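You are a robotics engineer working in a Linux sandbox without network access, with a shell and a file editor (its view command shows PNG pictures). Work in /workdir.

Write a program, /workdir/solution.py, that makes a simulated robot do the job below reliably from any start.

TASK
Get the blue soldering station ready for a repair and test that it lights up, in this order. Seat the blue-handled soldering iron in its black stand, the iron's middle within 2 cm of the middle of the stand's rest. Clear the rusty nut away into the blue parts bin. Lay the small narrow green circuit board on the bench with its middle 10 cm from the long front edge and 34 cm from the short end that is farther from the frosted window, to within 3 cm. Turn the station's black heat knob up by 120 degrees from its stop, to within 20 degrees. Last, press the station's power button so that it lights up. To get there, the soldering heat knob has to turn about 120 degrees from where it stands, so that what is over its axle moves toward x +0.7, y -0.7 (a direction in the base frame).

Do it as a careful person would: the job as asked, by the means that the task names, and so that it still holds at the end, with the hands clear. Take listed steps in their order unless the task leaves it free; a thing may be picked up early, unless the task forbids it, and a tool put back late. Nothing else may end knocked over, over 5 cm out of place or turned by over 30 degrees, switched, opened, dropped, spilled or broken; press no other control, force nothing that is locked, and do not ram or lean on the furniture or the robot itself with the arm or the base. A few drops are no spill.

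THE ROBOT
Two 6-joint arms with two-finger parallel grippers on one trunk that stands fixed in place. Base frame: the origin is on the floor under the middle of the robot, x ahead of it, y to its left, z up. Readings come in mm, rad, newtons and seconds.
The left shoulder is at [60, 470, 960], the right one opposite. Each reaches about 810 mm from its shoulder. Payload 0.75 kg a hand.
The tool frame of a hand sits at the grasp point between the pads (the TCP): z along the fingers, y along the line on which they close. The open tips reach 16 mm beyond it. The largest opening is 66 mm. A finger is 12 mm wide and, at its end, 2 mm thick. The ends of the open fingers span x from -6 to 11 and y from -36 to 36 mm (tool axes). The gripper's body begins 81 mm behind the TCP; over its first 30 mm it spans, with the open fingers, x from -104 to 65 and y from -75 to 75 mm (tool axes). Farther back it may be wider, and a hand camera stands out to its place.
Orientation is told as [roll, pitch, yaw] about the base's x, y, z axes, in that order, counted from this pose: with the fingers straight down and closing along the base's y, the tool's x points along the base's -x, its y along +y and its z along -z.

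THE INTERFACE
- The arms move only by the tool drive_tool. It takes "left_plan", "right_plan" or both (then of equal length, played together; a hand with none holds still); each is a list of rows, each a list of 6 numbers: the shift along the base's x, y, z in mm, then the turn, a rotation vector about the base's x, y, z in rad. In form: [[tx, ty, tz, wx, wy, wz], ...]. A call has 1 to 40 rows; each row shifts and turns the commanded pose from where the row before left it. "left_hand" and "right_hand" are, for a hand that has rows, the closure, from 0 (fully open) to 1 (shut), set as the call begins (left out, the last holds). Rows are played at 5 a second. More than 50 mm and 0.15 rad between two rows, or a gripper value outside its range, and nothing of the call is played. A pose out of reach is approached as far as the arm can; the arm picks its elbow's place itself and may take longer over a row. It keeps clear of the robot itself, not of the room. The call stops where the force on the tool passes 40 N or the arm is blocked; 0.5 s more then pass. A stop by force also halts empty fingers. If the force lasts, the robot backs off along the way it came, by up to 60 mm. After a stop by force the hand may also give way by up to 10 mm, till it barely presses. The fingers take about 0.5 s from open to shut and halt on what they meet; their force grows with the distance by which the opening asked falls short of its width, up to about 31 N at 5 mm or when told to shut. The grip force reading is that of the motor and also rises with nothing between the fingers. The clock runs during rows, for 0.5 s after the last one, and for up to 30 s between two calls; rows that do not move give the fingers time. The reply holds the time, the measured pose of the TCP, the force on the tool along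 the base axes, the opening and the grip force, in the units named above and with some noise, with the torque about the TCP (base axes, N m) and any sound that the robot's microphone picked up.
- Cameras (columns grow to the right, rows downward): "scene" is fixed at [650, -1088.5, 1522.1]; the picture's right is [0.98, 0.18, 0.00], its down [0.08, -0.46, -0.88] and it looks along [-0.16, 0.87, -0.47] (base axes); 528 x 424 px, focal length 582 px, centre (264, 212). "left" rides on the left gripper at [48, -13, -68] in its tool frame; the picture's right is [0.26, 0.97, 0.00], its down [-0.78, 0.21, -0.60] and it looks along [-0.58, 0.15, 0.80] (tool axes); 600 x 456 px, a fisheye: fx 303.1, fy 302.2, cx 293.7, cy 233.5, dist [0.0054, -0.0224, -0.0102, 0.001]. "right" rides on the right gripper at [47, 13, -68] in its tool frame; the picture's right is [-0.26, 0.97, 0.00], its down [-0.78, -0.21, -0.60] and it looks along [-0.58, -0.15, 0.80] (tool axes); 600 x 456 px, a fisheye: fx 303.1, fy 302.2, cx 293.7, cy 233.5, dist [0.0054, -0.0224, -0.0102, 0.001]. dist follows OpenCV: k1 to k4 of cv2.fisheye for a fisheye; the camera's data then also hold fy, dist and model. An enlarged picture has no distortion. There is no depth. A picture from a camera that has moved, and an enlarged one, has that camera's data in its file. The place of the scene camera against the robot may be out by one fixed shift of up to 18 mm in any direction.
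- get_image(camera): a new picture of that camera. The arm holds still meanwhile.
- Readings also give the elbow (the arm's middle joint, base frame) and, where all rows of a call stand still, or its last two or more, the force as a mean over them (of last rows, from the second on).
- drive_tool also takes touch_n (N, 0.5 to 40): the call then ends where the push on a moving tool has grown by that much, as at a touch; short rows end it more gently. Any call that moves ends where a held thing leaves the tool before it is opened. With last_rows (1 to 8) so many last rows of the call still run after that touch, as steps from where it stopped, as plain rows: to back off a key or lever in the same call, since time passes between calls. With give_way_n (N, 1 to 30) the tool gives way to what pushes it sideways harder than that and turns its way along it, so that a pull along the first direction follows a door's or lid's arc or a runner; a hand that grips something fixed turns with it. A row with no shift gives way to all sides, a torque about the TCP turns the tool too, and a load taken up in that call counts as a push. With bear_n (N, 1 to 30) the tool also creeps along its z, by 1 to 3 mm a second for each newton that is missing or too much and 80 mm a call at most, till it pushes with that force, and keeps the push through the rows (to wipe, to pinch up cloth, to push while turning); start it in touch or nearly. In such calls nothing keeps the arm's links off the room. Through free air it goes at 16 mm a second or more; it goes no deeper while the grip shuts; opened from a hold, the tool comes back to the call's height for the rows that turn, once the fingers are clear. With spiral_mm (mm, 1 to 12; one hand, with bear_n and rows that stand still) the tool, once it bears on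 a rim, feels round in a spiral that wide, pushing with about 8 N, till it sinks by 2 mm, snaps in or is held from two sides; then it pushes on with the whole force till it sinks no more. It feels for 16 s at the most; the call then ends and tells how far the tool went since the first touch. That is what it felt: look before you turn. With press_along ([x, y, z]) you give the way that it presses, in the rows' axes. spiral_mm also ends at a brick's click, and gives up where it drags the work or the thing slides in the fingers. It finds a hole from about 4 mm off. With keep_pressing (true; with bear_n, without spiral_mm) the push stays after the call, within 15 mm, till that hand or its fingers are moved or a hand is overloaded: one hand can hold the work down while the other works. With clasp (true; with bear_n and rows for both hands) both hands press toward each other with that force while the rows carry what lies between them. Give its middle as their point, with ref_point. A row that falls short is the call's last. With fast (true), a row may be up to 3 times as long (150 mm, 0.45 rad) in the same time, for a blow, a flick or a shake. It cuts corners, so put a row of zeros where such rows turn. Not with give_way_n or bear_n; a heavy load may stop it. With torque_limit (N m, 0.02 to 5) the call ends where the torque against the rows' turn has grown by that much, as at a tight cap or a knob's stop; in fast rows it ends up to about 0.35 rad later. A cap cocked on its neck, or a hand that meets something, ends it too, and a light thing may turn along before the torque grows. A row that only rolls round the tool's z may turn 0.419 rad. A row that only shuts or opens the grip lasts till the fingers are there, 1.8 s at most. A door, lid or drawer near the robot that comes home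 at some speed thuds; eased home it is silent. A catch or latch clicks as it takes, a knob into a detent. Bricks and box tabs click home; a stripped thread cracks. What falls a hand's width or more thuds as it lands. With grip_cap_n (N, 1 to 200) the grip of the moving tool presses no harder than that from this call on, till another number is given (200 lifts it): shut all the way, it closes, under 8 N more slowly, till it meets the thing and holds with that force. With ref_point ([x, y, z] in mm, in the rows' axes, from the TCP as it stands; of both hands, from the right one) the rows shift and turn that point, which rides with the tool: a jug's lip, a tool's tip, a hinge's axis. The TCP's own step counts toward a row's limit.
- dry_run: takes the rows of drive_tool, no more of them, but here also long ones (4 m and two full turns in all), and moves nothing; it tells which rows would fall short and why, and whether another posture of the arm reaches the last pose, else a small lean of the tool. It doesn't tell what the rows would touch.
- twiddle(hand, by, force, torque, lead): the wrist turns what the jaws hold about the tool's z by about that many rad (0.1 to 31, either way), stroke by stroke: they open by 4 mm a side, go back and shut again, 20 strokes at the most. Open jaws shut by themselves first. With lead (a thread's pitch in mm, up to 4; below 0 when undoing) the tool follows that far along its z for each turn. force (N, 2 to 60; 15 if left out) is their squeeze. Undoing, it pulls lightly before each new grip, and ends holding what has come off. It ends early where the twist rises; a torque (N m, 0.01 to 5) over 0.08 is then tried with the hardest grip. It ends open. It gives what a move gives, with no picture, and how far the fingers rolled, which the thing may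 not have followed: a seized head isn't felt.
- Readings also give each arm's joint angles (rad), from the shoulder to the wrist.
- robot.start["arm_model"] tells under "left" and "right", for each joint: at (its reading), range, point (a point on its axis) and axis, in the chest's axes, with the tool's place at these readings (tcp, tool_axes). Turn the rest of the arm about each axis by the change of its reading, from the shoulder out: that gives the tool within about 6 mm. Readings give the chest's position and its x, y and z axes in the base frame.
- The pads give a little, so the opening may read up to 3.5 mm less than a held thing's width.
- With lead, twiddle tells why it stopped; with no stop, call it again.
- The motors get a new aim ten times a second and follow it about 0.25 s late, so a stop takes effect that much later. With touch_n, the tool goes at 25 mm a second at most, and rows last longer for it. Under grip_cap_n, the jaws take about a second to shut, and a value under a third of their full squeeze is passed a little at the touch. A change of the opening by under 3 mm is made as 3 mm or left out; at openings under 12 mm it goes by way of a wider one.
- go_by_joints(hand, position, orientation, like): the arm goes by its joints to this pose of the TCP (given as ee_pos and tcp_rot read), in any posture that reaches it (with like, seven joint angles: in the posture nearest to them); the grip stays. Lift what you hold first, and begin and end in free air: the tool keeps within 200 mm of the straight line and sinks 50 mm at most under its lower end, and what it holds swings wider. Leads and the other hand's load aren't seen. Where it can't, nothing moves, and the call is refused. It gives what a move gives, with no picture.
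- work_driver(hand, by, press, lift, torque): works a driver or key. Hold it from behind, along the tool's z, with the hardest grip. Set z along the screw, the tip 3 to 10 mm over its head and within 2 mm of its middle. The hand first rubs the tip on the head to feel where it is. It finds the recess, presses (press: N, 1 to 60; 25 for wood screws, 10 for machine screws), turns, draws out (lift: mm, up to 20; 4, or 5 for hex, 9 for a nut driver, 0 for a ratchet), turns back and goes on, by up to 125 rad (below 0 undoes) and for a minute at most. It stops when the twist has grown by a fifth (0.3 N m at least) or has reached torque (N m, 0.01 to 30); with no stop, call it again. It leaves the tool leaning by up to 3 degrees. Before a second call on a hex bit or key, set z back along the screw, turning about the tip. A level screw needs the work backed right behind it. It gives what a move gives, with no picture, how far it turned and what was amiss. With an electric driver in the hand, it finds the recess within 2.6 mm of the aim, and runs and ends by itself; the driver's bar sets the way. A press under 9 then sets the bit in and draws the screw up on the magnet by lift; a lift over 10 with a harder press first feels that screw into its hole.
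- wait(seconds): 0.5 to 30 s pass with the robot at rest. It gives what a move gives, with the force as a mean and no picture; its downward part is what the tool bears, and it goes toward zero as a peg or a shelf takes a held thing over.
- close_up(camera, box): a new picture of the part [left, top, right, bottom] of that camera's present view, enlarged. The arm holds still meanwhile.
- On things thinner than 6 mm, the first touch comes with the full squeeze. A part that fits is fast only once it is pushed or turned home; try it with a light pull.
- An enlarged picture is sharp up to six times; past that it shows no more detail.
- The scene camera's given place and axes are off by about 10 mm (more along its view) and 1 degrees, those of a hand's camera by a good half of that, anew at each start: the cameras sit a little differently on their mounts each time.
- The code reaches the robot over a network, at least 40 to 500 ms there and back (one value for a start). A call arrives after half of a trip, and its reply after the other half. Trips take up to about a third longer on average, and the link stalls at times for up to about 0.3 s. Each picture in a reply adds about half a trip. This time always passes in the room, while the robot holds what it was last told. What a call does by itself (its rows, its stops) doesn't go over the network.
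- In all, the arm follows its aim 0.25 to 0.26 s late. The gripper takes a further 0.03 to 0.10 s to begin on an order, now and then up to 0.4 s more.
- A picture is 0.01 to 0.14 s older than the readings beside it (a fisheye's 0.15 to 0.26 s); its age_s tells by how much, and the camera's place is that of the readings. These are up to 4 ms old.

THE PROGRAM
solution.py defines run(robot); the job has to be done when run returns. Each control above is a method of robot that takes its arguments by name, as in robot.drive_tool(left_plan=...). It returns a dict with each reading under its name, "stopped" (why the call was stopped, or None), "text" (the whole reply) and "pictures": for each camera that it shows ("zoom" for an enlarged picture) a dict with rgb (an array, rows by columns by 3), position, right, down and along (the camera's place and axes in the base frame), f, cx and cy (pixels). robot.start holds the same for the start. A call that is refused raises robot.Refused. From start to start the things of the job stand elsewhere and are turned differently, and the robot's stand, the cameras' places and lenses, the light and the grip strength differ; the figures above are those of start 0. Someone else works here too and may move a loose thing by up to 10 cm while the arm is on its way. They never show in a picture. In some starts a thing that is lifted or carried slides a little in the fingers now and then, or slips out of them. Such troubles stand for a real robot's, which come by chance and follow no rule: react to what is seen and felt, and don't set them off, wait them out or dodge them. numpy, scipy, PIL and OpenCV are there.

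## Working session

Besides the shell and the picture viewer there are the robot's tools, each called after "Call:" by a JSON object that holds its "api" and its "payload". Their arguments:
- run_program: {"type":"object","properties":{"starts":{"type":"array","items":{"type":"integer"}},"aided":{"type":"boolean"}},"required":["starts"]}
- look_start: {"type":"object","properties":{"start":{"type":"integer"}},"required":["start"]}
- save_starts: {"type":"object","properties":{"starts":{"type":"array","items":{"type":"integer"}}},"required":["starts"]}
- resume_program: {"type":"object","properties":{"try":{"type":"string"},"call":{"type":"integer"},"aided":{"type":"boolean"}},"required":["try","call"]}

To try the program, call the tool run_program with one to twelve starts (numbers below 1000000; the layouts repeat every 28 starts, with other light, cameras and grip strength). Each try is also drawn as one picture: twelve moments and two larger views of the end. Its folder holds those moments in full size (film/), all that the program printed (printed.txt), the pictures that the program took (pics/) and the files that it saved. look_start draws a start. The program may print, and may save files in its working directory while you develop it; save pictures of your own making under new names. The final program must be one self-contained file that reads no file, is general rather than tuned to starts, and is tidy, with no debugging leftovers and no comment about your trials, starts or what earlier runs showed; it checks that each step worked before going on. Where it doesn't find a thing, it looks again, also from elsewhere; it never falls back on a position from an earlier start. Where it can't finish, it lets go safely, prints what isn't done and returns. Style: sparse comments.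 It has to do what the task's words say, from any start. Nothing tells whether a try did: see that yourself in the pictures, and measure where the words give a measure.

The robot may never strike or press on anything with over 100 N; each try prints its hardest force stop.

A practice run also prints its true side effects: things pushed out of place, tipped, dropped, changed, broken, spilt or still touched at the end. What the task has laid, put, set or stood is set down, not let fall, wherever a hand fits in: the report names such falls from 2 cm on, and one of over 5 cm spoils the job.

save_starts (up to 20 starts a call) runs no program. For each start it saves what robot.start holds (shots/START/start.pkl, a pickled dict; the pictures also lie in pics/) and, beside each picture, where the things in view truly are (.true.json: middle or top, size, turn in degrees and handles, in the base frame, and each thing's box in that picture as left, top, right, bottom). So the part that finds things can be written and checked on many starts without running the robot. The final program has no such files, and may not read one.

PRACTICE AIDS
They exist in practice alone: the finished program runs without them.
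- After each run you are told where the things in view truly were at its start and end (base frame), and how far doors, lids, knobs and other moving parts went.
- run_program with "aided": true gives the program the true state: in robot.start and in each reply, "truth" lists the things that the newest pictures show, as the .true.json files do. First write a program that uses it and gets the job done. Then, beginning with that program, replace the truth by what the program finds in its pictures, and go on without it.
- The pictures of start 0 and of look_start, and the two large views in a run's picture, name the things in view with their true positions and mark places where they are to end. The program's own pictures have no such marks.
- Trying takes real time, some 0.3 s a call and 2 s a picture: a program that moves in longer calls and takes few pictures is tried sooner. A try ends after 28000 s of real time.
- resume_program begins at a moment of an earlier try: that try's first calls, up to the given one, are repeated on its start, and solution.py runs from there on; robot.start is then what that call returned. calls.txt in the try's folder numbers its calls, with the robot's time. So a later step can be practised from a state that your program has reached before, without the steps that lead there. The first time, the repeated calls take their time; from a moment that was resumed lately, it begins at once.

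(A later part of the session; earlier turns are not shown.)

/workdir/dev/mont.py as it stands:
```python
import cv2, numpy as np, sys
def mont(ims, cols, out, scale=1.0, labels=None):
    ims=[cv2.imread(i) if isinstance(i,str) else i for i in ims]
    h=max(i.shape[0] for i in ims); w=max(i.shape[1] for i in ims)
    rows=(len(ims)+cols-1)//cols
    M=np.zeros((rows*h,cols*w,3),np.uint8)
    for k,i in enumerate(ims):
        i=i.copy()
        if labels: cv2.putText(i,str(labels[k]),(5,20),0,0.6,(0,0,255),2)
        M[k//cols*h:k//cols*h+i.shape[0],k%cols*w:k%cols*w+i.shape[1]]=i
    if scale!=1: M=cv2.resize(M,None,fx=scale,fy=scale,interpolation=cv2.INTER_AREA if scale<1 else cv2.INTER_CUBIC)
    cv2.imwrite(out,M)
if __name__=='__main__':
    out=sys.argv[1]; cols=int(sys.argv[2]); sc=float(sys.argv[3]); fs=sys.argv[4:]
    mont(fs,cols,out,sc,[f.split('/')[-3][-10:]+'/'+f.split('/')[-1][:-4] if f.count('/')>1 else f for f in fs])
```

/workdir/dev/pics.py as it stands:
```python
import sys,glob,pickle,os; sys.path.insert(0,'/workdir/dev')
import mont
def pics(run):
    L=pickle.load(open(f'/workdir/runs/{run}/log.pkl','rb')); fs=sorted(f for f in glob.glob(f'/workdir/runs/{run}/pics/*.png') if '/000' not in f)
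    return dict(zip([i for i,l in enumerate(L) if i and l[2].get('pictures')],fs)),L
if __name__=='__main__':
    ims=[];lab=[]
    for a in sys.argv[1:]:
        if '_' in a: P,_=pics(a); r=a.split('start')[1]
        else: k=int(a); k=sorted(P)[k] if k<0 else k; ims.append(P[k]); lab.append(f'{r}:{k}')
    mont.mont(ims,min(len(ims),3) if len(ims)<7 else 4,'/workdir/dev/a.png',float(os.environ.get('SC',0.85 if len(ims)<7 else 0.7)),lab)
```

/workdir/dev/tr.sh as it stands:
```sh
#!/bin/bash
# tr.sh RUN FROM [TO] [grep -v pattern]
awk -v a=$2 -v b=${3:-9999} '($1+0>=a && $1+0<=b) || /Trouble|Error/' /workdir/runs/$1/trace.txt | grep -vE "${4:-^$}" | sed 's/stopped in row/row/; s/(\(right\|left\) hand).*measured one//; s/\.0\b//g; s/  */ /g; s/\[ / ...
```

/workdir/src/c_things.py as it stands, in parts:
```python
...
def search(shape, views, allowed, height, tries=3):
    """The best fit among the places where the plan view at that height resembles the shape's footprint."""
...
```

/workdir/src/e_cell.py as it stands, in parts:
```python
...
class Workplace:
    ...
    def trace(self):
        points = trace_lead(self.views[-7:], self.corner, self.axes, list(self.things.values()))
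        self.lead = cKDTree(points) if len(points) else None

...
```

Call:
{"api": "run_program", "payload": {"starts": [2,8,11,16,17,21,27,6,18,19,24,22], "aided": true}}

```text
start 2: the program ran to its end; ended at 400 s after 170 calls; force stops 4, the hardest at 40 N; side effects: none; picture: runs/018_start2/film.png
truly, at the start (base frame, mm): soldering iron middle [695.0, -147.0, 911.0], turned -45.0 degrees; iron stand top [418.0, -145.0, 931.0], turned -44.0 degrees; rusty nut middle [491.0, -4.0, 906.0], turned -72.0 degrees; salvage bin middle [598.0, 112.0, 962.0], turned -43.0 degrees; green circuit board middle [363.0, -110.0, 903.0], turned 45.0 degrees; soldering heat knob middle [706.0, -108.0, 926.0], turned to 0.0 degrees (shut 0.0, open 240.0); soldering station power button middle [668.0, -62.0, 926.0], slid to -0.0 (shut 0.0, open 2.0); soldering iron stand middle [439.0, -124.0, 924.0], turned -44.0 degrees
truly, at the end (base frame, mm): soldering iron middle [412.0, -154.0, 938.0], turned -131.0 degrees; iron stand top [418.0, -145.0, 931.0], turned -44.0 degrees; rusty nut middle [633.0, 83.0, 910.0], turned -104.0 degrees; salvage bin middle [598.0, 112.0, 963.0], turned -43.0 degrees; green circuit board middle [608.0, -255.0, 903.0], turned 60.0 degrees; soldering heat knob middle [706.0, -108.0, 926.0], turned to 113.5 degrees (shut 0.0, open 240.0); soldering station power button middle [668.0, -61.0, 926.0], slid to -0.0 (shut 0.0, open 2.0); soldering iron stand middle [439.0, -124.0, 924.0], turned -44.0 degrees; soldering iron lead middle [514.0, -86.0, 927.0]
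truly, parts that move: soldering heat knob turns from 0 (shut) to 240 (open) degrees: 0 at the start, 0 to 113.5 on the way, 113.5 at the end; soldering station power button slides from 0 (shut) to 2 (open) mm: -0 at the start, -0 to 1.4 on the way, -0 at the end; left test bench drawer slides from 0 (shut) to 415 (open) mm: 0 at the start, 0 to 0 on the way, 0 at the end

start 8: the program ran to its end; ended at 446 s after 187 calls; force stops 5, the hardest at 40 N; side effects: none; picture: runs/018_start8/film.png
truly, at the start (base frame, mm): soldering iron middle [597.0, -289.0, 911.0], turned -45.0 degrees; iron stand top [469.0, -54.0, 931.0], turned 153.0 degrees; rusty nut middle [470.0, 132.0, 906.0], turned -177.0 degrees; salvage bin middle [616.0, 204.0, 962.0], turned 134.0 degrees; green circuit board middle [402.0, 36.0, 903.0], turned 45.0 degrees; test bench top top [1054.0, -318.0, 900.0], turned -45.0 degrees; soldering heat knob middle [706.0, -38.0, 926.0], turned to 0.0 degrees (shut 0.0, open 240.0); soldering station power button middle [668.0, 9.0, 926.0], slid to -0.0 (shut 0.0, open 2.0)
truly, at the end (base frame, mm): soldering iron middle [463.0, -64.0, 938.0], turned -118.0 degrees; iron stand top [466.0, -57.0, 931.0], turned 153.0 degrees; rusty nut middle [656.0, 170.0, 910.0], turned -59.0 degrees; salvage bin middle [616.0, 204.0, 963.0], turned 134.0 degrees; green circuit board middle [604.0, -192.0, 903.0], turned 45.0 degrees; soldering heat knob middle [705.0, -38.0, 926.0], turned to 111.5 degrees (shut 0.0, open 240.0); soldering station power button middle [667.0, 9.0, 926.0], slid to -0.0 (shut 0.0, open 2.0); soldering iron stand middle [453.0, -84.0, 924.0], turned 153.0 degrees
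truly, parts that move: soldering heat knob turns from 0 (shut) to 240 (open) degrees: 0 at the start, 0 to 111.5 on the way, 111.5 at the end; soldering station power button slides from 0 (shut) to 2 (open) mm: -0 at the start, -0 to 1.4 on the way, -0 at the end; left test bench drawer slides from 0 (shut) to 415 (open) mm: 0 at the start, 0 to 0 on the way, 0 at the end

start 11: the program ran to its end; ended at 375 s after 180 calls; force stops 3, the hardest at 40 N; side effects: none; picture: runs/018_start11/film.png
truly, at the start (base frame, mm): soldering iron middle [589.0, -178.0, 911.0], turned -45.0 degrees; iron stand top [507.0, -32.0, 931.0], turned 132.0 degrees; rusty nut middle [392.0, 37.0, 906.0], turned -133.0 degrees; salvage bin middle [592.0, 175.0, 962.0], turned 136.0 degrees; green circuit board middle [346.0, -73.0, 903.0], turned 45.0 degrees; soldering heat knob middle [671.0, -73.0, 926.0], turned to 0.0 degrees (shut 0.0, open 240.0); soldering station power button middle [632.0, -27.0, 926.0], slid to -0.0 (shut 0.0, open 2.0)
truly, at the end (base frame, mm): soldering iron middle [494.0, -60.0, 942.0], turned -132.0 degrees; iron stand top [495.0, -52.0, 931.0], turned 126.0 degrees; rusty nut middle [627.0, 137.0, 910.0], turned -24.0 degrees; salvage bin middle [592.0, 175.0, 963.0], turned 137.0 degrees; green circuit board middle [569.0, -224.0, 903.0], turned 45.0 degrees; soldering heat knob middle [668.0, -73.0, 926.0], turned to 118.3 degrees (shut 0.0, open 240.0); soldering station power button middle [630.0, -26.0, 926.0], slid to -0.0 (shut 0.0, open 2.0); soldering iron stand middle [471.0, -70.0, 924.0], turned 126.0 degrees
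truly, parts that move: soldering heat knob turns from 0 (shut) to 240 (open) degrees: 0 at the start, 0 to 118.3 on the way, 118.3 at the end; soldering station power button slides from 0 (shut) to 2 (open) mm: -0 at the start, -0 to 0.7 on the way, -0 at the end; left test bench drawer slides from 0 (shut) to 415 (open) mm: 0 at the start, 0 to 0 on the way, 0 at the end

start 16: the program ran to its end; ended at 296 s after 120 calls; force stops 0; side effects: none; picture: runs/018_start16/film.png
truly, at the start (base frame, mm): soldering iron middle [530.0, -343.0, 911.0], turned -45.0 degrees; iron stand top [400.0, -141.0, 931.0], turned 139.0 degrees; rusty nut middle [457.0, -61.0, 906.0], turned 38.0 degrees; salvage bin middle [566.0, 113.0, 962.0], turned 135.0 degrees; green circuit board middle [383.0, -57.0, 903.0], turned 45.0 degrees; soldering heat knob middle [635.0, -109.0, 926.0], turned to 0.0 degrees (shut 0.0, open 240.0); soldering station power button middle [597.0, -62.0, 926.0], slid to -0.0 (shut 0.0, open 2.0); soldering iron stand middle [380.0, -164.0, 924.0], turned 139.0 degrees; soldering iron lead middle [445.0, -162.0, 904.0]
truly, at the end (base frame, mm): soldering iron middle [425.0, -149.0, 929.0], turned 175.0 degrees; iron stand top [389.0, -124.0, 931.0], turned 152.0 degrees; rusty nut middle [606.0, 81.0, 910.0], turned -140.0 degrees; salvage bin middle [566.0, 113.0, 963.0], turned 135.0 degrees; green circuit board middle [510.0, -248.0, 910.0], turned 56.0 degrees; soldering heat knob middle [635.0, -109.0, 926.0], turned to 0.0 degrees (shut 0.0, open 240.0); soldering station power button middle [597.0, -62.0, 926.0], slid to -0.0 (shut 0.0, open 2.0); soldering iron stand middle [375.0, -150.0, 924.0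], turned 152.0 degrees; soldering iron lead middle [551.0, -173.0, 914.0]
truly, parts that move: soldering heat knob turns from 0 (shut) to 240 (open) degrees: 0 at the start, 0 to 0 on the way, 0 at the end; soldering station power button slides from 0 (shut) to 2 (open) mm: -0 at the start, -0 to -0 on the way, -0 at the end
Stopped: the circuit board is not in sight. Not done: circuit board in its place, heat knob turned up, station switched on.

start 17: the program ran to its end; ended at 234 s after 85 calls; force stops 0; side effects: none; picture: runs/018_start17/film.png
truly, at the start (base frame, mm): soldering iron middle [482.0, -383.0, 911.0], turned -44.0 degrees; iron stand top [490.0, -150.0, 931.0], turned 102.0 degrees; rusty nut middle [407.0, -13.0, 906.0], turned -51.0 degrees; salvage bin middle [566.0, 42.0, 962.0], turned 135.0 degrees; green circuit board middle [338.0, -132.0, 903.0], turned 45.0 degrees; soldering heat knob middle [635.0, -179.0, 926.0], turned to 0.0 degrees (shut 0.0, open 240.0); soldering station power button middle [597.0, -133.0, 926.0], slid to -0.0 (shut 0.0, open 2.0); soldering iron lead middle [407.0, -139.0, 904.0]; soldering iron stand middle [460.0, -156.0, 924.0], turned 102.0 degrees
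truly, at the end (base frame, mm): soldering iron middle [500.0, -170.0, 941.0], turned 179.0 degrees; iron stand top [471.0, -168.0, 931.0], turned 86.0 degrees; rusty nut middle [407.0, -13.0, 906.0], turned -51.0 degrees; salvage bin middle [567.0, 43.0, 963.0], turned 135.0 degrees; green circuit board middle [338.0, -132.0, 903.0], turned 45.0 degrees; soldering heat knob middle [635.0, -179.0, 926.0], turned to 0.0 degrees (shut 0.0, open 240.0); soldering station power button middle [597.0, -133.0, 926.0], slid to -0.0 (shut 0.0, open 2.0); soldering iron stand middle [441.0, -166.0, 924.0], turned 86.0 degrees; soldering iron lead middle [498.0, -119.0, 913.0]
truly, parts that move: soldering heat knob turns from 0 (shut) to 240 (open) degrees: 0 at the start, 0 to 0 on the way, 0 at the end; soldering station power button slides from 0 (shut) to 2 (open) mm: -0 at the start, -0 to -0 on the way, -0 at the end
Stopped: the iron could not be gripped. Not done: iron in its stand, nut in the bin, circuit board in its place, heat knob turned up, station switched on.

start 21: the program ran to its end; ended at 595 s after 251 calls; force stops 1, the hardest at 40 N; side effects: none; picture: runs/018_start21/film.png
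truly, at the start (base frame, mm): soldering iron middle [693.0, -233.0, 911.0], turned -45.0 degrees; iron stand top [480.0, -96.0, 931.0], turned 112.0 degrees; rusty nut middle [379.0, -4.0, 906.0], turned 140.0 degrees; salvage bin middle [566.0, 113.0, 962.0], turned 135.0 degrees; green circuit board middle [326.0, -97.0, 903.0], turned 45.0 degrees; soldering heat knob middle [635.0, -109.0, 926.0], turned to 0.0 degrees (shut 0.0, open 240.0); soldering station power button middle [597.0, -62.0, 926.0], slid to -0.0 (shut 0.0, open 2.0); soldering iron stand middle [453.0, -108.0, 924.0], turned 112.0 degrees; soldering iron lead middle [506.0, -94.0, 911.0]
truly, at the end (base frame, mm): soldering iron middle [508.0, -116.0, 930.0], turned -175.0 degrees; iron stand top [459.0, -119.0, 931.0], turned 95.0 degrees; rusty nut middle [600.0, 80.0, 910.0], turned 161.0 degrees; salvage bin middle [566.0, 113.0, 963.0], turned 135.0 degrees; green circuit board middle [541.0, -253.0, 903.0], turned 45.0 degrees; soldering heat knob middle [663.0, -113.0, 926.0], turned to 4.2 degrees (shut 0.0, open 240.0); soldering station power button middle [617.0, -73.0, 926.0], slid to -0.0 (shut 0.0, open 2.0); soldering iron stand middle [429.0, -122.0, 924.0], turned 95.0 degrees
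truly, parts that move: soldering heat knob turns from 0 (shut) to 240 (open) degrees: 0 at the start, 0 to 4.5 on the way, 4.2 at the end; soldering station power button slides from 0 (shut) to 2 (open) mm: -0 at the start, -0 to -0 on the way, -0 at the end; left test bench drawer slides from 0 (shut) to 415 (open) mm: 0 at the start, 0 to 0 on the way, 0 at the end
Stopped: the heat knob does not get to its mark. Not done: heat knob turned up, station switched on.

start 27: the program ran to its end; ended at 433 s after 167 calls; force stops 0; side effects: none; picture: runs/018_start27/film.png
truly, at the start (base frame, mm): soldering iron middle [571.0, -389.0, 911.0], turned -45.0 degrees; iron stand top [388.0, -169.0, 931.0], turned 153.0 degrees; rusty nut middle [460.0, -55.0, 906.0], turned -32.0 degrees; salvage bin middle [566.0, 42.0, 962.0], turned 135.0 degrees; green circuit board middle [310.0, -121.0, 903.0], turned 45.0 degrees; soldering heat knob middle [635.0, -179.0, 926.0], turned to 0.0 degrees (shut 0.0, open 240.0); soldering station power button middle [597.0, -133.0, 926.0], slid to -0.0 (shut 0.0, open 2.0); soldering iron stand middle [374.0, -196.0, 924.0], turned 153.0 degrees; soldering iron lead middle [492.0, -231.0, 908.0]
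truly, at the end (base frame, mm): soldering iron middle [383.0, -169.0, 936.0], turned -115.0 degrees; iron stand top [386.0, -162.0, 931.0], turned 155.0 degrees; rusty nut middle [602.0, 1.0, 910.0], turned 97.0 degrees; salvage bin middle [566.0, 42.0, 963.0], turned 135.0 degrees; green circuit board middle [536.0, -328.0, 903.0], turned 45.0 degrees; soldering heat knob middle [634.0, -179.0, 926.0], turned to 117.3 degrees (shut 0.0, open 240.0); soldering station power button middle [596.0, -132.0, 926.0], slid to -0.0 (shut 0.0, open 2.0); soldering iron stand middle [374.0, -190.0, 924.0], turned 155.0 degrees; soldering iron lead middle [448.0, -123.0, 943.0]
truly, parts that move: soldering heat knob turns from 0 (shut) to 240 (open) degrees: 0 at the start, 0 to 117.3 on the way, 117.3 at the end; soldering station power button slides from 0 (shut) to 2 (open) mm: -0 at the start, -0 to 0.9 on the way, -0 at the end

start 6: the program ran to its end; ended at 333 s after 150 calls; force stops 0; side effects: none; picture: runs/018_start6/film.png
truly, at the start (base frame, mm): soldering iron middle [663.0, -184.0, 911.0], turned -46.0 degrees; iron stand top [349.0, -146.0, 931.0], turned -46.0 degrees; rusty nut middle [354.0, -6.0, 906.0], turned -114.0 degrees; salvage bin middle [566.0, 113.0, 962.0], turned 135.0 degrees; green circuit board middle [442.0, -12.0, 903.0], turned 45.0 degrees; soldering heat knob middle [635.0, -109.0, 926.0], turned to 0.0 degrees (shut 0.0, open 240.0); soldering station power button middle [597.0, -62.0, 926.0], slid to -0.0 (shut 0.0, open 2.0); soldering iron stand middle [370.0, -125.0, 924.0], turned -46.0 degrees; soldering iron lead middle [553.0, -117.0, 908.0]
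truly, at the end (base frame, mm): soldering iron middle [364.0, -137.0, 944.0], turned -115.0 degrees; iron stand top [349.0, -146.0, 931.0], turned -46.0 degrees; rusty nut middle [598.0, 84.0, 910.0], turned 100.0 degrees; salvage bin middle [564.0, 114.0, 963.0], turned 134.0 degrees; green circuit board middle [536.0, -258.0, 903.0], turned 45.0 degrees; soldering heat knob middle [636.0, -109.0, 926.0], turned to 113.5 degrees (shut 0.0, open 240.0); soldering station power button middle [597.0, -62.0, 926.0], slid to -0.0 (shut 0.0, open 2.0); soldering iron stand middle [371.0, -125.0, 924.0], turned -46.0 degrees; soldering iron lead middle [443.0, -78.0, 920.0]
truly, parts that move: soldering heat knob turns from 0 (shut) to 240 (open) degrees: 0 at the start, 0 to 113.5 on the way, 113.5 at the end; soldering station power button slides from 0 (shut) to 2 (open) mm: -0 at the start, -0 to 1.1 on the way, -0 at the end; left test bench drawer slides from 0 (shut) to 415 (open) mm: 0 at the start, 0 to 0 on the way, 0 at the end

start 18: the program ran to its end; ended at 166 s after 69 calls; force stops 15, the hardest at 40 N; side effects: none; picture: runs/018_start18/film.png
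truly, at the start (base frame, mm): soldering iron middle [642.0, -229.0, 911.0], turned -45.0 degrees; iron stand top [459.0, -15.0, 931.0], turned -42.0 degrees; rusty nut middle [434.0, 105.0, 906.0], turned -65.0 degrees; salvage bin middle [636.0, 184.0, 962.0], turned 135.0 degrees; green circuit board middle [348.0, 4.0, 903.0], turned 45.0 degrees; soldering heat knob middle [706.0, -38.0, 926.0], turned to 0.0 degrees (shut 0.0, open 240.0); soldering station power button middle [668.0, 9.0, 926.0], slid to -0.0 (shut 0.0, open 2.0)
truly, at the end (base frame, mm): soldering iron middle [487.0, -158.0, 911.0], turned -106.0 degrees; iron stand top [458.0, -14.0, 931.0], turned -42.0 degrees; rusty nut middle [434.0, 105.0, 906.0], turned -65.0 degrees; salvage bin middle [636.0, 184.0, 963.0], turned 135.0 degrees; green circuit board middle [348.0, 4.0, 903.0], turned 45.0 degrees; soldering heat knob middle [692.0, -91.0, 926.0], turned to 0.0 degrees (shut 0.0, open 240.0); soldering station power button middle [635.0, -72.0, 926.0], slid to -0.0 (shut 0.0, open 2.0); soldering iron lead middle [507.0, -93.0, 915.0]
truly, parts that move: soldering heat knob turns from 0 (shut) to 240 (open) degrees: 0 at the start, 0 to 0 on the way, 0 at the end; soldering station power button slides from 0 (shut) to 2 (open) mm: -0 at the start, -0 to -0 on the way, -0 at the end; left test bench drawer slides from 0 (shut) to 415 (open) mm: 0 at the start, 0 to 0 on the way, 0 at the end
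Stopped: the right arm is held up: stopped in row 5 (right hand): the force on the tool passed its limit at 40 N (the readings are from after the stop); the commanded pose is now the measured one. Not done: iron in its stand, nut in the bin, circuit board in its place, heat knob turned up, station switched on.

start 19: the program ran to its end; ended at 374 s after 153 calls; force stops 0; side effects: none; picture: runs/018_start19/film.png
truly, at the start (base frame, mm): soldering iron middle [576.0, -301.0, 911.0], turned -44.0 degrees; iron stand top [487.0, -20.0, 931.0], turned -106.0 degrees; rusty nut middle [388.0, 44.0, 906.0], turned 20.0 degrees; salvage bin middle [600.0, 188.0, 962.0], turned 135.0 degrees; green circuit board middle [329.0, -47.0, 903.0], turned 45.0 degrees; test bench top top [1018.0, -354.0, 900.0], turned -45.0 degrees; soldering heat knob middle [671.0, -73.0, 926.0], turned to 0.0 degrees (shut 0.0, open 240.0); soldering station power button middle [632.0, -27.0, 926.0], slid to -0.0 (shut 0.0, open 2.0); soldering iron lead middle [465.0, -92.0, 906.0]; soldering iron stand middle [516.0, -28.0, 924.0], turned -106.0 degrees
truly, at the end (base frame, mm): soldering iron middle [495.0, -18.0, 939.0], turned -9.0 degrees; iron stand top [494.0, -21.0, 931.0], turned -104.0 degrees; rusty nut middle [634.0, 165.0, 910.0], turned 49.0 degrees; salvage bin middle [600.0, 188.0, 963.0], turned 135.0 degrees; green circuit board middle [577.0, -223.0, 903.0], turned 45.0 degrees; soldering heat knob middle [672.0, -74.0, 926.0], turned to 115.7 degrees (shut 0.0, open 240.0); soldering station power button middle [633.0, -28.0, 926.0], slid to -0.0 (shut 0.0, open 2.0)
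truly, parts that move: soldering heat knob turns from 0 (shut) to 240 (open) degrees: 0 at the start, 0 to 115.7 on the way, 115.7 at the end; soldering station power button slides from 0 (shut) to 2 (open) mm: -0 at the start, -0 to 1.4 on the way, -0 at the end; left test bench drawer slides from 0 (shut) to 415 (open) mm: 0 at the start, 0 to 0 on the way, 0 at the end

start 24: the program ran to its end; ended at 238 s after 99 calls; force stops 0; side effects: none; picture: runs/018_start24/film.png
truly, at the start (base frame, mm): soldering iron middle [558.0, -200.0, 911.0], turned -44.0 degrees; iron stand top [338.0, -164.0, 931.0], turned -126.0 degrees; rusty nut middle [423.0, -30.0, 906.0], turned -12.0 degrees; salvage bin middle [566.0, 113.0, 962.0], turned 135.0 degrees; green circuit board middle [285.0, -54.0, 903.0], turned 45.0 degrees; soldering heat knob middle [635.0, -108.0, 926.0], turned to 0.0 degrees (shut 0.0, open 240.0); soldering station power button middle [597.0, -62.0, 926.0], slid to -0.0 (shut 0.0, open 2.0); soldering iron stand middle [363.0, -182.0, 924.0], turned -126.0 degrees
truly, at the end (base frame, mm): soldering iron middle [349.0, -171.0, 939.0], turned -39.0 degrees; iron stand top [344.0, -165.0, 931.0], turned -126.0 degrees; rusty nut middle [484.0, -125.0, 910.0], turned 146.0 degrees; salvage bin middle [566.0, 113.0, 963.0], turned 135.0 degrees; green circuit board middle [358.0, 3.0, 903.0], turned 45.0 degrees; test bench top top [983.0, -389.0, 900.0], turned -45.0 degrees; soldering heat knob middle [635.0, -108.0, 926.0], turned to 0.0 degrees (shut 0.0, open 240.0); soldering station power button middle [597.0, -62.0, 926.0], slid to -0.0 (shut 0.0, open 2.0); soldering iron stand middle [369.0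, -183.0, 924.0], turned -126.0 degrees
truly, parts that move: soldering heat knob turns from 0 (shut) to 240 (open) degrees: 0 at the start, 0 to 0 on the way, 0 at the end; soldering station power button slides from 0 (shut) to 2 (open) mm: -0 at the start, -0 to -0 on the way, -0 at the end
Stopped: the nut is not in sight. Not done: nut in the bin, circuit board in its place, heat knob turned up, station switched on.

start 22: the program ran to its end; ended at 379 s after 161 calls; force stops 0; side effects: none; picture: runs/018_start22/film.png
truly, at the start (base frame, mm): soldering iron middle [570.0, -350.0, 911.0], turned -45.0 degrees; iron stand top [434.0, -191.0, 931.0], turned 94.0 degrees; rusty nut middle [373.0, -74.0, 906.0], turned -35.0 degrees; salvage bin middle [537.0, 54.0, 962.0], turned 143.0 degrees; green circuit board middle [287.0, -158.0, 903.0], turned 45.0 degrees; soldering heat knob middle [635.0, -179.0, 926.0], turned to 0.0 degrees (shut 0.0, open 240.0); soldering station power button middle [597.0, -133.0, 926.0], slid to -0.0 (shut 0.0, open 2.0); soldering iron stand middle [404.0, -193.0, 924.0], turned 94.0 degrees; soldering iron lead middle [487.0, -129.0, 960.0]
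truly, at the end (base frame, mm): soldering iron middle [448.0, -188.0, 936.0], turned 6.0 degrees; iron stand top [435.0, -189.0, 931.0], turned 94.0 degrees; rusty nut middle [575.0, 19.0, 914.0], turned 40.0 degrees; salvage bin middle [537.0, 54.0, 963.0], turned 143.0 degrees; green circuit board middle [537.0, -328.0, 903.0], turned 15.0 degrees; soldering heat knob middle [635.0, -179.0, 926.0], turned to 116.7 degrees (shut 0.0, open 240.0); soldering station power button middle [597.0, -133.0, 926.0], slid to -0.0 (shut 0.0, open 2.0); soldering iron stand middle [406.0, -192.0, 924.0], turned 94.0 degrees; soldering iron lead middle [448.0, -149.0, 937.0]
truly, parts that move: soldering heat knob turns from 0 (shut) to 240 (open) degrees: 0 at the start, 0 to 116.7 on the way, 116.7 at the end; soldering station power button slides from 0 (shut) to 2 (open) mm: -0 at the start, -0 to 1.5 on the way, -0 at the end; left test bench drawer slides from 0 (shut) to 415 (open) mm: 0 at the start, 0 to 0 on the way, 0 at the end
```

```bash
cd /workdir; cat > dev/t.sh <<'E'
#!/bin/bash
# t.sh RUN FROM TO [exclude]: trace with repeated TRUTH lines left out and only changed things shown
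/workdir/dev/tr.sh $1 $2 $3 "${4:-move|locate|gap }" | python3 -c "
import sys,re
last={}
for l in sys.stdin:
    if ' TRUTH ' in l:
        o=[]
        for n,v in re.findall(r'(iron|stand|nut|board) (\[[^\]]*\] *-?\d*)',l):
            if last.get(n)!=v: o.append(n+' '+v)
            last[n]=v
        if o: print(l.split()[0],'T',*o)
    else: print(l.rstrip().replace('array','').replace('True','T'))
"
E
chmod +x dev/t.sh; dev/t.sh 018_start18 11 70 'locate|gap .* ->|STOP' | cut -c1-120
```

```text
11 T iron [642,-229,911] -45 stand [459,-15,931] -42 nut [434,105,906] -65 board [348,4,903] 45
11 find bin T [99.3 381.8 62 ] yaw 90 q 0.93 seen 1.00 moved None
11 find stand T [112 118.8 31 ] yaw 92 q 0.96 seen 1.00 moved None
11 find iron T [390.1 93.8 11 ] yaw 1 q 0.74 seen 1.00 moved None
11 find nut T [11.1 181.2 6 ] yaw 199 q 0.48 seen 1.00 moved None
11 find cboard T [21.2 50.3 3.5] yaw 90 q 0.86 seen 1.00 moved None
11 ##### make_room
11 ##### seat_iron
11 iron_way cost 13.4 gap 35 z [-2.2 3.3 -9.2] x [9.8 0.9 -2 ]
13 move R 29 at [631 -245 964] err [0.8 -0 0.4] F [-24 -7 -4] gap 35
14 find iron T [391.1 93.9 11 ] yaw -0 q 0.70 seen 1.00 moved [1 0.1 0 ]
16 move R 4 calls 2 at [634 -236 940] err [0.6 -1.1 1.1] F [-4 0 -7] gap 35
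17 move R 4 at [635 -228 924] err [0.1 0.3 1.7] F [2 -0 5] gap 35
18 seat_way cost 2.1 gap 36 z [-0.1 3.1 -9.5] x [0.4 -9.5 -3.1]
19 move R 30 at [462 -13 992] err [0.2 -0 -2.1] F [24 28 6] gap 18
20 T iron [462,-12,980] -133
20 load iron was [7.9 0 11 ] now [7.9 0 11 ] turn [0 0 0] q 0.00 KEPT
20 ##### hunt stand
21 move R 11 at [486 -127 1072] err [0.4 0.8 -3.3] F [25 21 10] gap 16.7
22 T iron [485,-130,1058] -123
22 load iron was [7.9 0 11 ] now [9.1 0 11.6] turn [0 -4 0] q 0.82
22 find stand T [113.5 117.9 31 ] yaw 91 q 1.03 seen 0.88 moved [1.6 -0.9 0 ]
22 seat_way cost 6.3 gap 36 z [-0.1 3.7 -9.3] x [0.3 -9.3 -3.7]
23 move R 11 at [464 -16 992] err [1.1 -1.2 -3.5] F [-7 -8 -1] gap 16.7
24 T iron [462,-17,977] -134
24 load iron was [9.1 0 11.6] now [9.1 0 11.6] turn [0 0 0] q 0.82 KEPT
26 move R 3 calls 2 at [462 -14 969] err [-0.5 0.4 -0.9] F [16 18 0] gap 16.7
28 move R 6 calls 2 at [463 -14 955] err [0.2 0.3 6.9] F [-15 -17 -3] gap 16.7
29 move R 7 at [456 -21 954] err [0.6 1.2 5.4] F [11 14 1] gap 16.7
31 move R 6 at [444 -36 991] err [-0.8 -0.4 -2.9] F [2 1 -8] gap 35.7
33 move R 10 at [390 -20 1075] err [-0.9 1.1 0.6] F [-15 -22 -13] gap 65.6
34 T iron [461,-21,950] -121 stand [458,-14,931] -42
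35 move R 15 at [462 -92 1075] err [1 -0.3 0.1] F [12 12 4] gap 65.6
36 find stand T [112.7 118.4 31 ] yaw 93 q 0.74 seen 0.67 moved [-0.8 0.5 0 ]
36 find iron T [117.3 112.2 50.4] yaw -76 q 0.71 seen 1.00 moved [3.8 6.8 10.6]
36 iron_offset [-6.5 -4.2 19.4] strayed 1 ('q 0.71','dir',([-9.4,-1.9,2.9]))
36 iron_way cost 16.6 gap 50 z [4 2.7 -8.7] x [4.4 -8.9 -0.8]
38 move R 10 at [441 -5 994] err [-1.2 -0.3 1.8] F [-10 -19 -3] gap 49.6
39 find iron T [118.1 111.8 50.8] yaw -73 q 0.61 seen 1.00 moved [0.9 -0.4 0.4]
43 move R 4 calls 4 at [457 -9 973] err [1.3 -0.6 3.4] F [7 10 6] gap 49.6
44 move R 5 at [464 -10 953] err [0.1 0 -0 ] F [-6 -7 2] gap 49.6
45 ##### free_lead
50 move R 21 calls 5 at [460 -160 1119] err [32 46 -75] F [-13 -11 -14] gap 16.7 row 4
55 move R 8 calls 5 at [457 -168 1118] err [29.3 37.1 -76.3] F [-1 -2 -5] gap 16.7 row 4
60 move R 8 calls 5 at [454 -178 1122] err [26.7 27.7 -72.4] F [6 4 1] gap 16.7 row 5
61 move L 7 at [350 422 1148] err [0 -0.6 2.9] F [-10 4 -10] gap 66
61 ##### set_down
62 move R 13 at [486 -147 944] err [0.5 -1.4 -0 ] F [-2 -1 4] gap 16.7
63 T iron [485,-157,940] -111
64 move R 3 at [487 -146 928] err [0.8 0.2 1.1] F [3 2 6] gap 16.7
66 move R 4 calls 2 at [487 -146 919] err [0.8 0.3 6.2] F [-1 -2 13] gap 16.7
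68 move R 6 at [481 -154 964] err [-1.6 0.7 0.4] F [2 2 -7] gap 35.7
69 move R 22 at [350 -423 1146] err [-0.5 -0.4 0.8] F [13 3 7] gap 35.7
```

```bash
cd /workdir; dev/t.sh 018_start24 11 100 'locate|  move|gap .* ->' | grep -v " move "| cut -c1-120
```

```text
11 T iron [558,-200,911] -44 stand [338,-164,931] -126 nut [423,-30,906] -12 board [285,-54,903] 45
11 find bin T [99.1 384 62 ] yaw 90 q 0.95 seen 1.00 moved None
11 find stand T [134.1 25.8 31 ] yaw 10 q 1.18 seen 1.00 moved None
11 find iron T [314.2 156.4 11 ] yaw 2 q 0.82 seen 1.00 moved None
11 find nut T [98.5 178.8 6 ] yaw 126 q 0.72 seen 1.00 moved None
11 find cboard T [19.3 64.5 3.5] yaw 90 q 0.92 seen 1.00 moved None
11 ##### make_room
11 ##### move_aside cboard
11 board_way cost 1.4 gap 44 z [0 2.4 -9.7] x [-0 -9.7 -2.4]
14 find cboard T [18.8 65 3.5] yaw 90 q 0.90 seen 1.00 moved [-0.5 0.5 0 ]
17 ##### set_down
19 T board [360,2,935] 45
23 ##### hunt cboard
25 T board [358,3,903] 45
25 find cboard T [30.5 156.8 3.5] yaw 90 q 0.90 seen 1.00 moved [1 1 -0.2]
25 ##### seat_iron
25 iron_way cost 0.3 gap 50 z [-0 0.9 -10 ] x [-10 -0.4 0 ]
28 find iron T [314.7 156.6 11 ] yaw -0 q 0.85 seen 0.77 moved [0.5 0.2 0 ]
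32 seat_way cost 0.4 gap 36 z [-1.2 0.7 -9.9] x [-9.8 -1.8 1 ]
34 T iron [339,-169,978] -35
34 load iron was [-4.9 -0 6.5] now [-4.9 -0 6.5] turn [0 0 0] q 0.00 KEPT
34 ##### hunt stand
36 T iron [271,-238,1072] -23
36 load iron was [-4.9 -0 6.5] now [-4.9 -0 6.5] turn [0 0 0] q 0.00 KEPT
36 find stand T [135.9 26.7 31 ] yaw 8 q 1.22 seen 0.89 moved [1.9 0.8 0 ]
36 seat_way cost 0.4 gap 36 z [-1.2 0.7 -9.9] x [-9.8 -1.5 1 ]
38 T iron [343,-166,981] -36
38 load iron was [-4.9 -0 6.5] now [-4.9 -0 6.5] turn [0 0 0] q 0.00 KEPT
46 T iron [349,-171,939] -39 stand [344,-165,931] -126
48 find stand T [139.1 28.9 31 ] yaw 9 q 0.81 seen 0.79 moved [3.2 2.2 0 ]
48 find iron T [147 28.9 40.8] yaw 7 q 0.86 seen 1.00 moved [-0 -1.3 4.8]
48 iron_offset [7.8 -1.2 9.8] strayed 6 ('q 0.86','dir',([10 ,-0.3,0.1]))
48 ##### bin_nut
56 find bin T [101.1 383 62 ] yaw 90 q 0.95 seen 1.00 moved [2 -1 0]
56 find cboard T [30.5 156.8 3.5] yaw 90 q 0.85 seen 1.00 moved [0 0 0]
56 find nut T [99.4 180.1 6 ] yaw 120 q 0.55 seen 1.00 moved [0.9 1.3 0 ]
56 nut_way cost 14.1 gap 46 z [4.1 -0 -9.1] x [-9.1 0.1 -4.1]
59 find nut T [98.7 180.3 6 ] yaw 123 q 0.74 seen 1.00 moved [-0.7 0.2 0 ]
62 bin_way cost 7 gap 32 z [4.1 1.6 -9 ] x [-9.1 0.7 -4 ]
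63 STOP row 13 [[-3.5,4.4,-0.1],[5,1.5,6.5]]
63 ##### set_down
67 T nut [480,-125,910] 105
67 shows_nut False
70 shows_nut False
70 ##### hunt nut
72 find nut T [211.9 154.1 6 ] yaw -115 q 0.51 seen 1.00 moved [116.6 -28 -139.7]
72 nut_way cost 33.6 gap 39 z [6.5 -0.5 -7.6] x [7.6 1.5 6.4]
76 find nut False [211.9 154.1 6 ] yaw -115 q 0.51 seen 1.00 moved [0 0 0]
76 ##### hunt nut
79 find nut T [211.2 153.8 6 ] yaw -112 q 0.62 seen 1.00 moved [-0.7 -0.2 0 ]
88 ##### hunt nut
91 T nut [484,-125,910] 146
91 find nut False [211.2 153.8 6 ] yaw -112 q 0.62 seen 1.00 moved [0 0 0]
93 find nut False [211.2 153.8 6 ] yaw -112 q 0.62 seen 1.00 moved [0 0 0]
95 find nut False [211.2 153.8 6 ] yaw -112 q 0.62 seen 1.00 moved [0 0 0]
97 find nut False [211.2 153.8 6 ] yaw -112 q 0.62 seen 1.00 moved [0 0 0]
```

```bash
cd /workdir; python3 dev/pics.py 018_start24 72 76 79 91 93 018_start18 34 36 39 63; dev/t.sh 018_start24 72 92 'locate' | cut -c1-120
```

```text
72 T iron [349,-171,939] -39 stand [344,-165,931] -126 nut [480,-125,910] 105 board [358,3,903] 45
72 find nut T [211.9 154.1 6 ] yaw -115 q 0.51 seen 1.00 moved [116.6 -28 -139.7]
72 nut_way cost 33.6 gap 39 z [6.5 -0.5 -7.6] x [7.6 1.5 6.4]
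73 gap 39 -> 39.1 0.1
75 move L 43 calls 2 at [460 -96 949] err [0.1 0.8 1.2] F [-13 16 -1] gap 39.1
76 find nut False [211.9 154.1 6 ] yaw -115 q 0.51 seen 1.00 moved [0 0 0]
76 ##### hunt nut
78 move L 43 calls 2 at [373 -54 1069] err [-2.4 0.2 -0.8] F [10 -15 1] gap 39.1
79 find nut T [211.2 153.8 6 ] yaw -112 q 0.62 seen 1.00 moved [-0.7 -0.2 0 ]
81 move L 43 calls 2 at [460 -97 949] err [0.8 -0 1.5] F [-1 1 4] gap 39.1
83 move L 4 at [468 -110 927] err [-1.5 0.6 0.2] F [-9 14 1] gap 39.1
85 move L 4 calls 2 at [477 -120 917] err [-0 -1 4.1] F [-14 19 3] gap 39.1
86 gap 0 -> 11.3 32.8
87 gap 39 -> 39.5 0.1
88 move L 6 at [457 -97 954] err [-0.9 0.5 -0.6] F [20 -28 1] gap 39.5
88 ##### hunt nut
90 move L 44 calls 2 at [373 -54 1070] err [-2.1 0.2 -0.1] F [12 -21 5] gap 39.5
91 T nut [484,-125,910] 146
91 find nut False [211.2 153.8 6 ] yaw -112 q 0.62 seen 1.00 moved [0 0 0]
92 move L 9 at [444 3 1070] err [-1.5 0.9 0 ] F [-8 9 -4] gap 39.5
```

View /workdir/runs/018_start18/film.png

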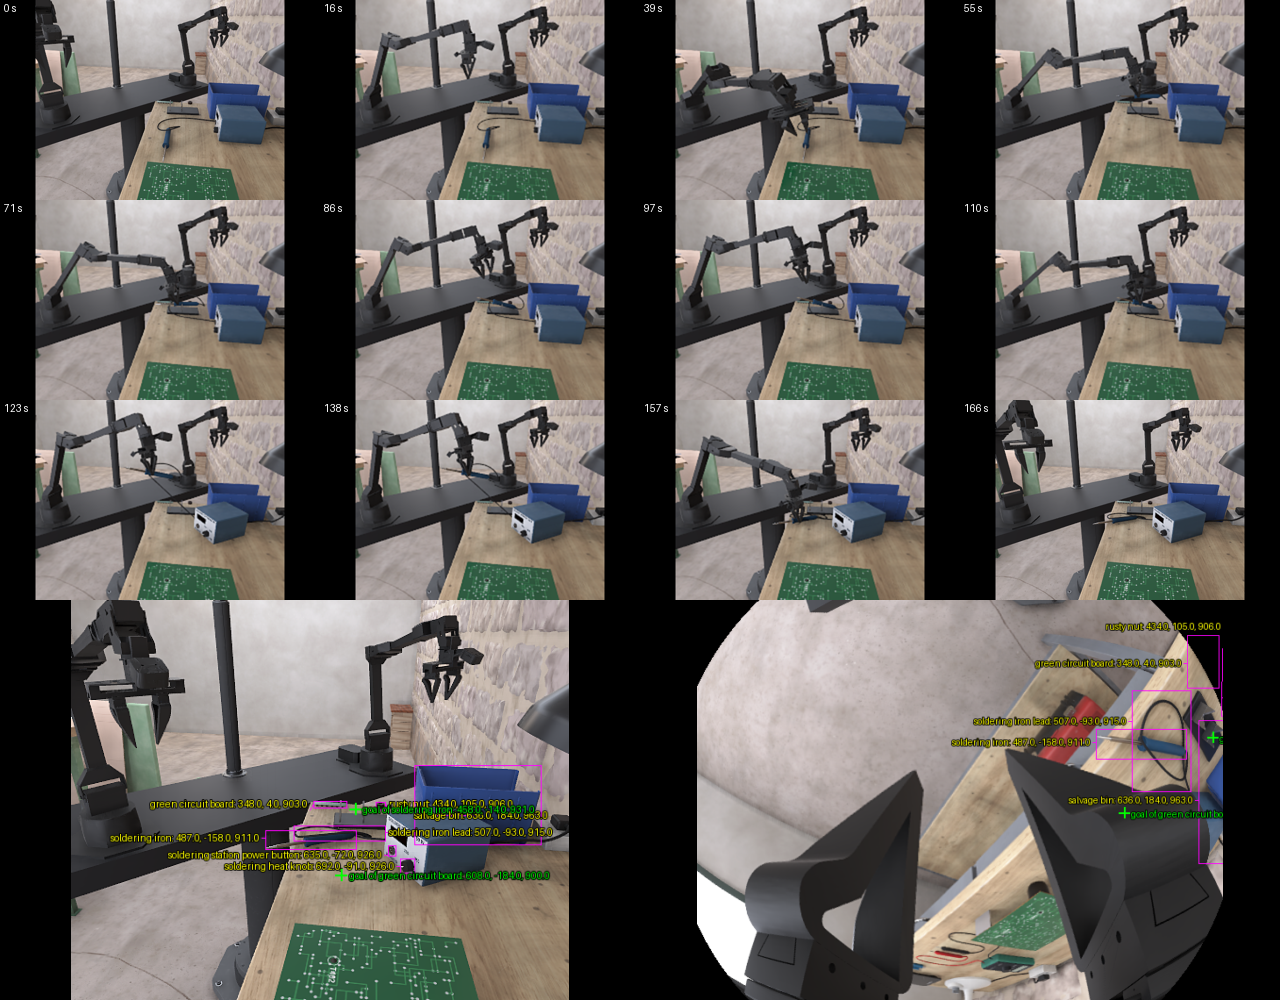

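View /workdir/dev/a.png

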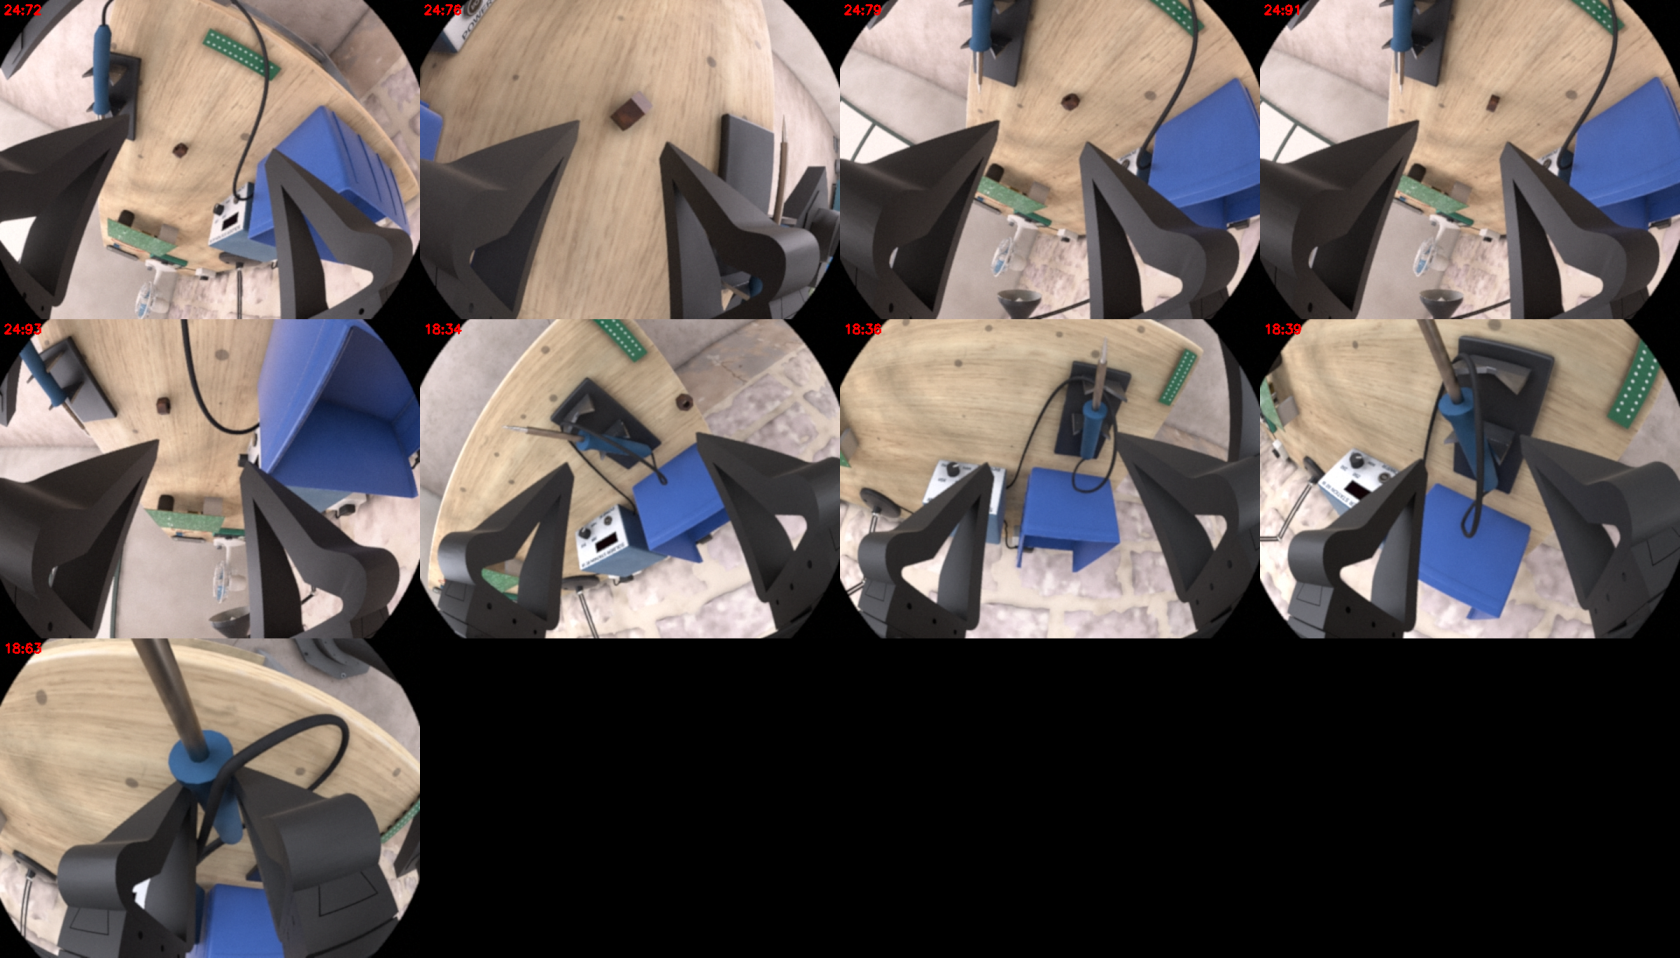

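```bash
cd /workdir; cat > dev/seq.py <<'E'
import sys,glob,re,pickle,numpy as np
for d in [d for a in sys.argv[1:] for d in sorted(glob.glob(f'/workdir/runs/{a}'),key=lambda d:(d.split('_')[0],int(d.split('start')[1])))]:
    out=[];T={}
    for l in open(d+'/trace.txt'):
        if 'TRUTH' in l:
            for n,v,y in re.findall(r'(iron|stand) \[([^\]]*)\] (-?[\d.]+)',l.replace('iron stand','stand')): T[n]=(np.array(eval(v)),float(y))
        m=re.search(r'##### (free_lead|bin_nut|lay_board|turn_knob|switch_on|slide iron|set_down|seat_iron)',l)
        if m: out.append({'free_lead':'FL','bin_nut':'|N','lay_board':'|B','turn_knob':'|K','switch_on':'|S','slide iron':'drag','set_down':'sd','seat_iron':'|I'}[m[1]])
        if 'iron_offset' in l:
            m=re.search(r'iron_offset \[([^\]]*)\]',l); b=np.linalg.norm([float(x) for x in m[1].split()]) if m else -1
            if len(T)==2:
                o=T['iron'][0]-T['stand'][0]; yaw=(T['iron'][1]-T['stand'][1])%180-90
                out.append(f'{np.linalg.norm(o):.0f}({b:.0f})z{o[2]:.0f}'+(f'y{yaw:.0f}' if abs(yaw)>5 else ''))
            else: out.append(f'({b:.0f})')
    print(d.split('/')[-1].replace('start',''),*out)
E
python3 dev/seq.py '015*' '017*' '018*' 2>&1 | cut -c1-220
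```

```text
015_1 14(12)z5
015_2
015_3 15(16)z8
015_5
015_7 14(11)z5
015_8
015_11 11(8)z7
015_12
015_16 18(17)z15y9
015_19 21(21)z11
015_20 12(13)z9
015_23 13(12)z7
017_0 |I 9(10)z5 |N 9(9)z5 |B 9(10)z5 |K 9(9)z5 |S 9(9)z5
017_2 |I drag 79(78)z-5 FL 78(79)z-5 FL
017_3 |I 18(16)z17y10 FL 16(11)z16 |N 16(15)z16 |B 16(14)z16 |K 16(16)z16 |S 16(16)z16
017_8 |I 9(10)z5 |N 9(10)z5 |B 9(11)z5 |K 9(67)z5 |I 28(51)z8
017_10 |I drag 9(9)z5 |N 9(12)z5 |B 9(10)z5 |K 9(11)z5 |S 9(9)z5
017_11 |I
017_15 |I 17(18)z11 FL 9(9)z6 |N 9(10)z6 |B 9(13)z6 |K 9(11)z6 |S 9(10)z6
017_16 |I 10(8)z6 |N
017_17 |I 9(10)z6 |N 9(10)z6 |B
017_20 |I 13(12)z5 |N 13(13)z5 |B 13(12)z5 |K 13(11)z5 |S 13(12)z5
017_21 |I 9(10)z5 |N 9(10)z5 |B 9(11)z5 |K
017_27 |I 9(11)z5 |N
018_2 |I drag 13(12)z7 |N 13(12)z7 |B 13(11)z7 |K 13(13)z7 |S 13(12)z7
018_6 |I 15(16)z9 |N 15(15)z9 |B 22(19)z13y21 |K 22(19)z13y21 |S 22(18)z13y21
018_8 |I 10(12)z7 |N 10(12)z7 |B 10(12)z7 |K 10(11)z7 |S 10(11)z7
018_11 |I 14(13)z11y12 |N 14(14)z11y12 |B 14(14)z11y12 |K 14(14)z11y12 |S 14(14)z11y12
018_16 sd |I 9(9)z5 |N 9(11)z5 |B
018_17 |I 26(25)z12y7
018_18 |I 20(21)z19y11 FL sd
018_19 |I 9(10)z6 |N 9(11)z6 |B 9(11)z6 |K 9(11)z6 |S 9(10)z8
018_21 |I 9(10)z5 |N 9(10)z5 |B 9(10)z5 |K
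018_22 sd |I 14(12)z5 |N 14(12)z5 |B 14(12)z5 |K 14(12)z5 |S 14(13)z5
018_24 sd |I 11(13)z8 |N sd
018_27 sd |I 9(12)z5 |N 9(11)z5 |B 9(11)z5 |K 9(10)z5 |S 9(10)z5
```

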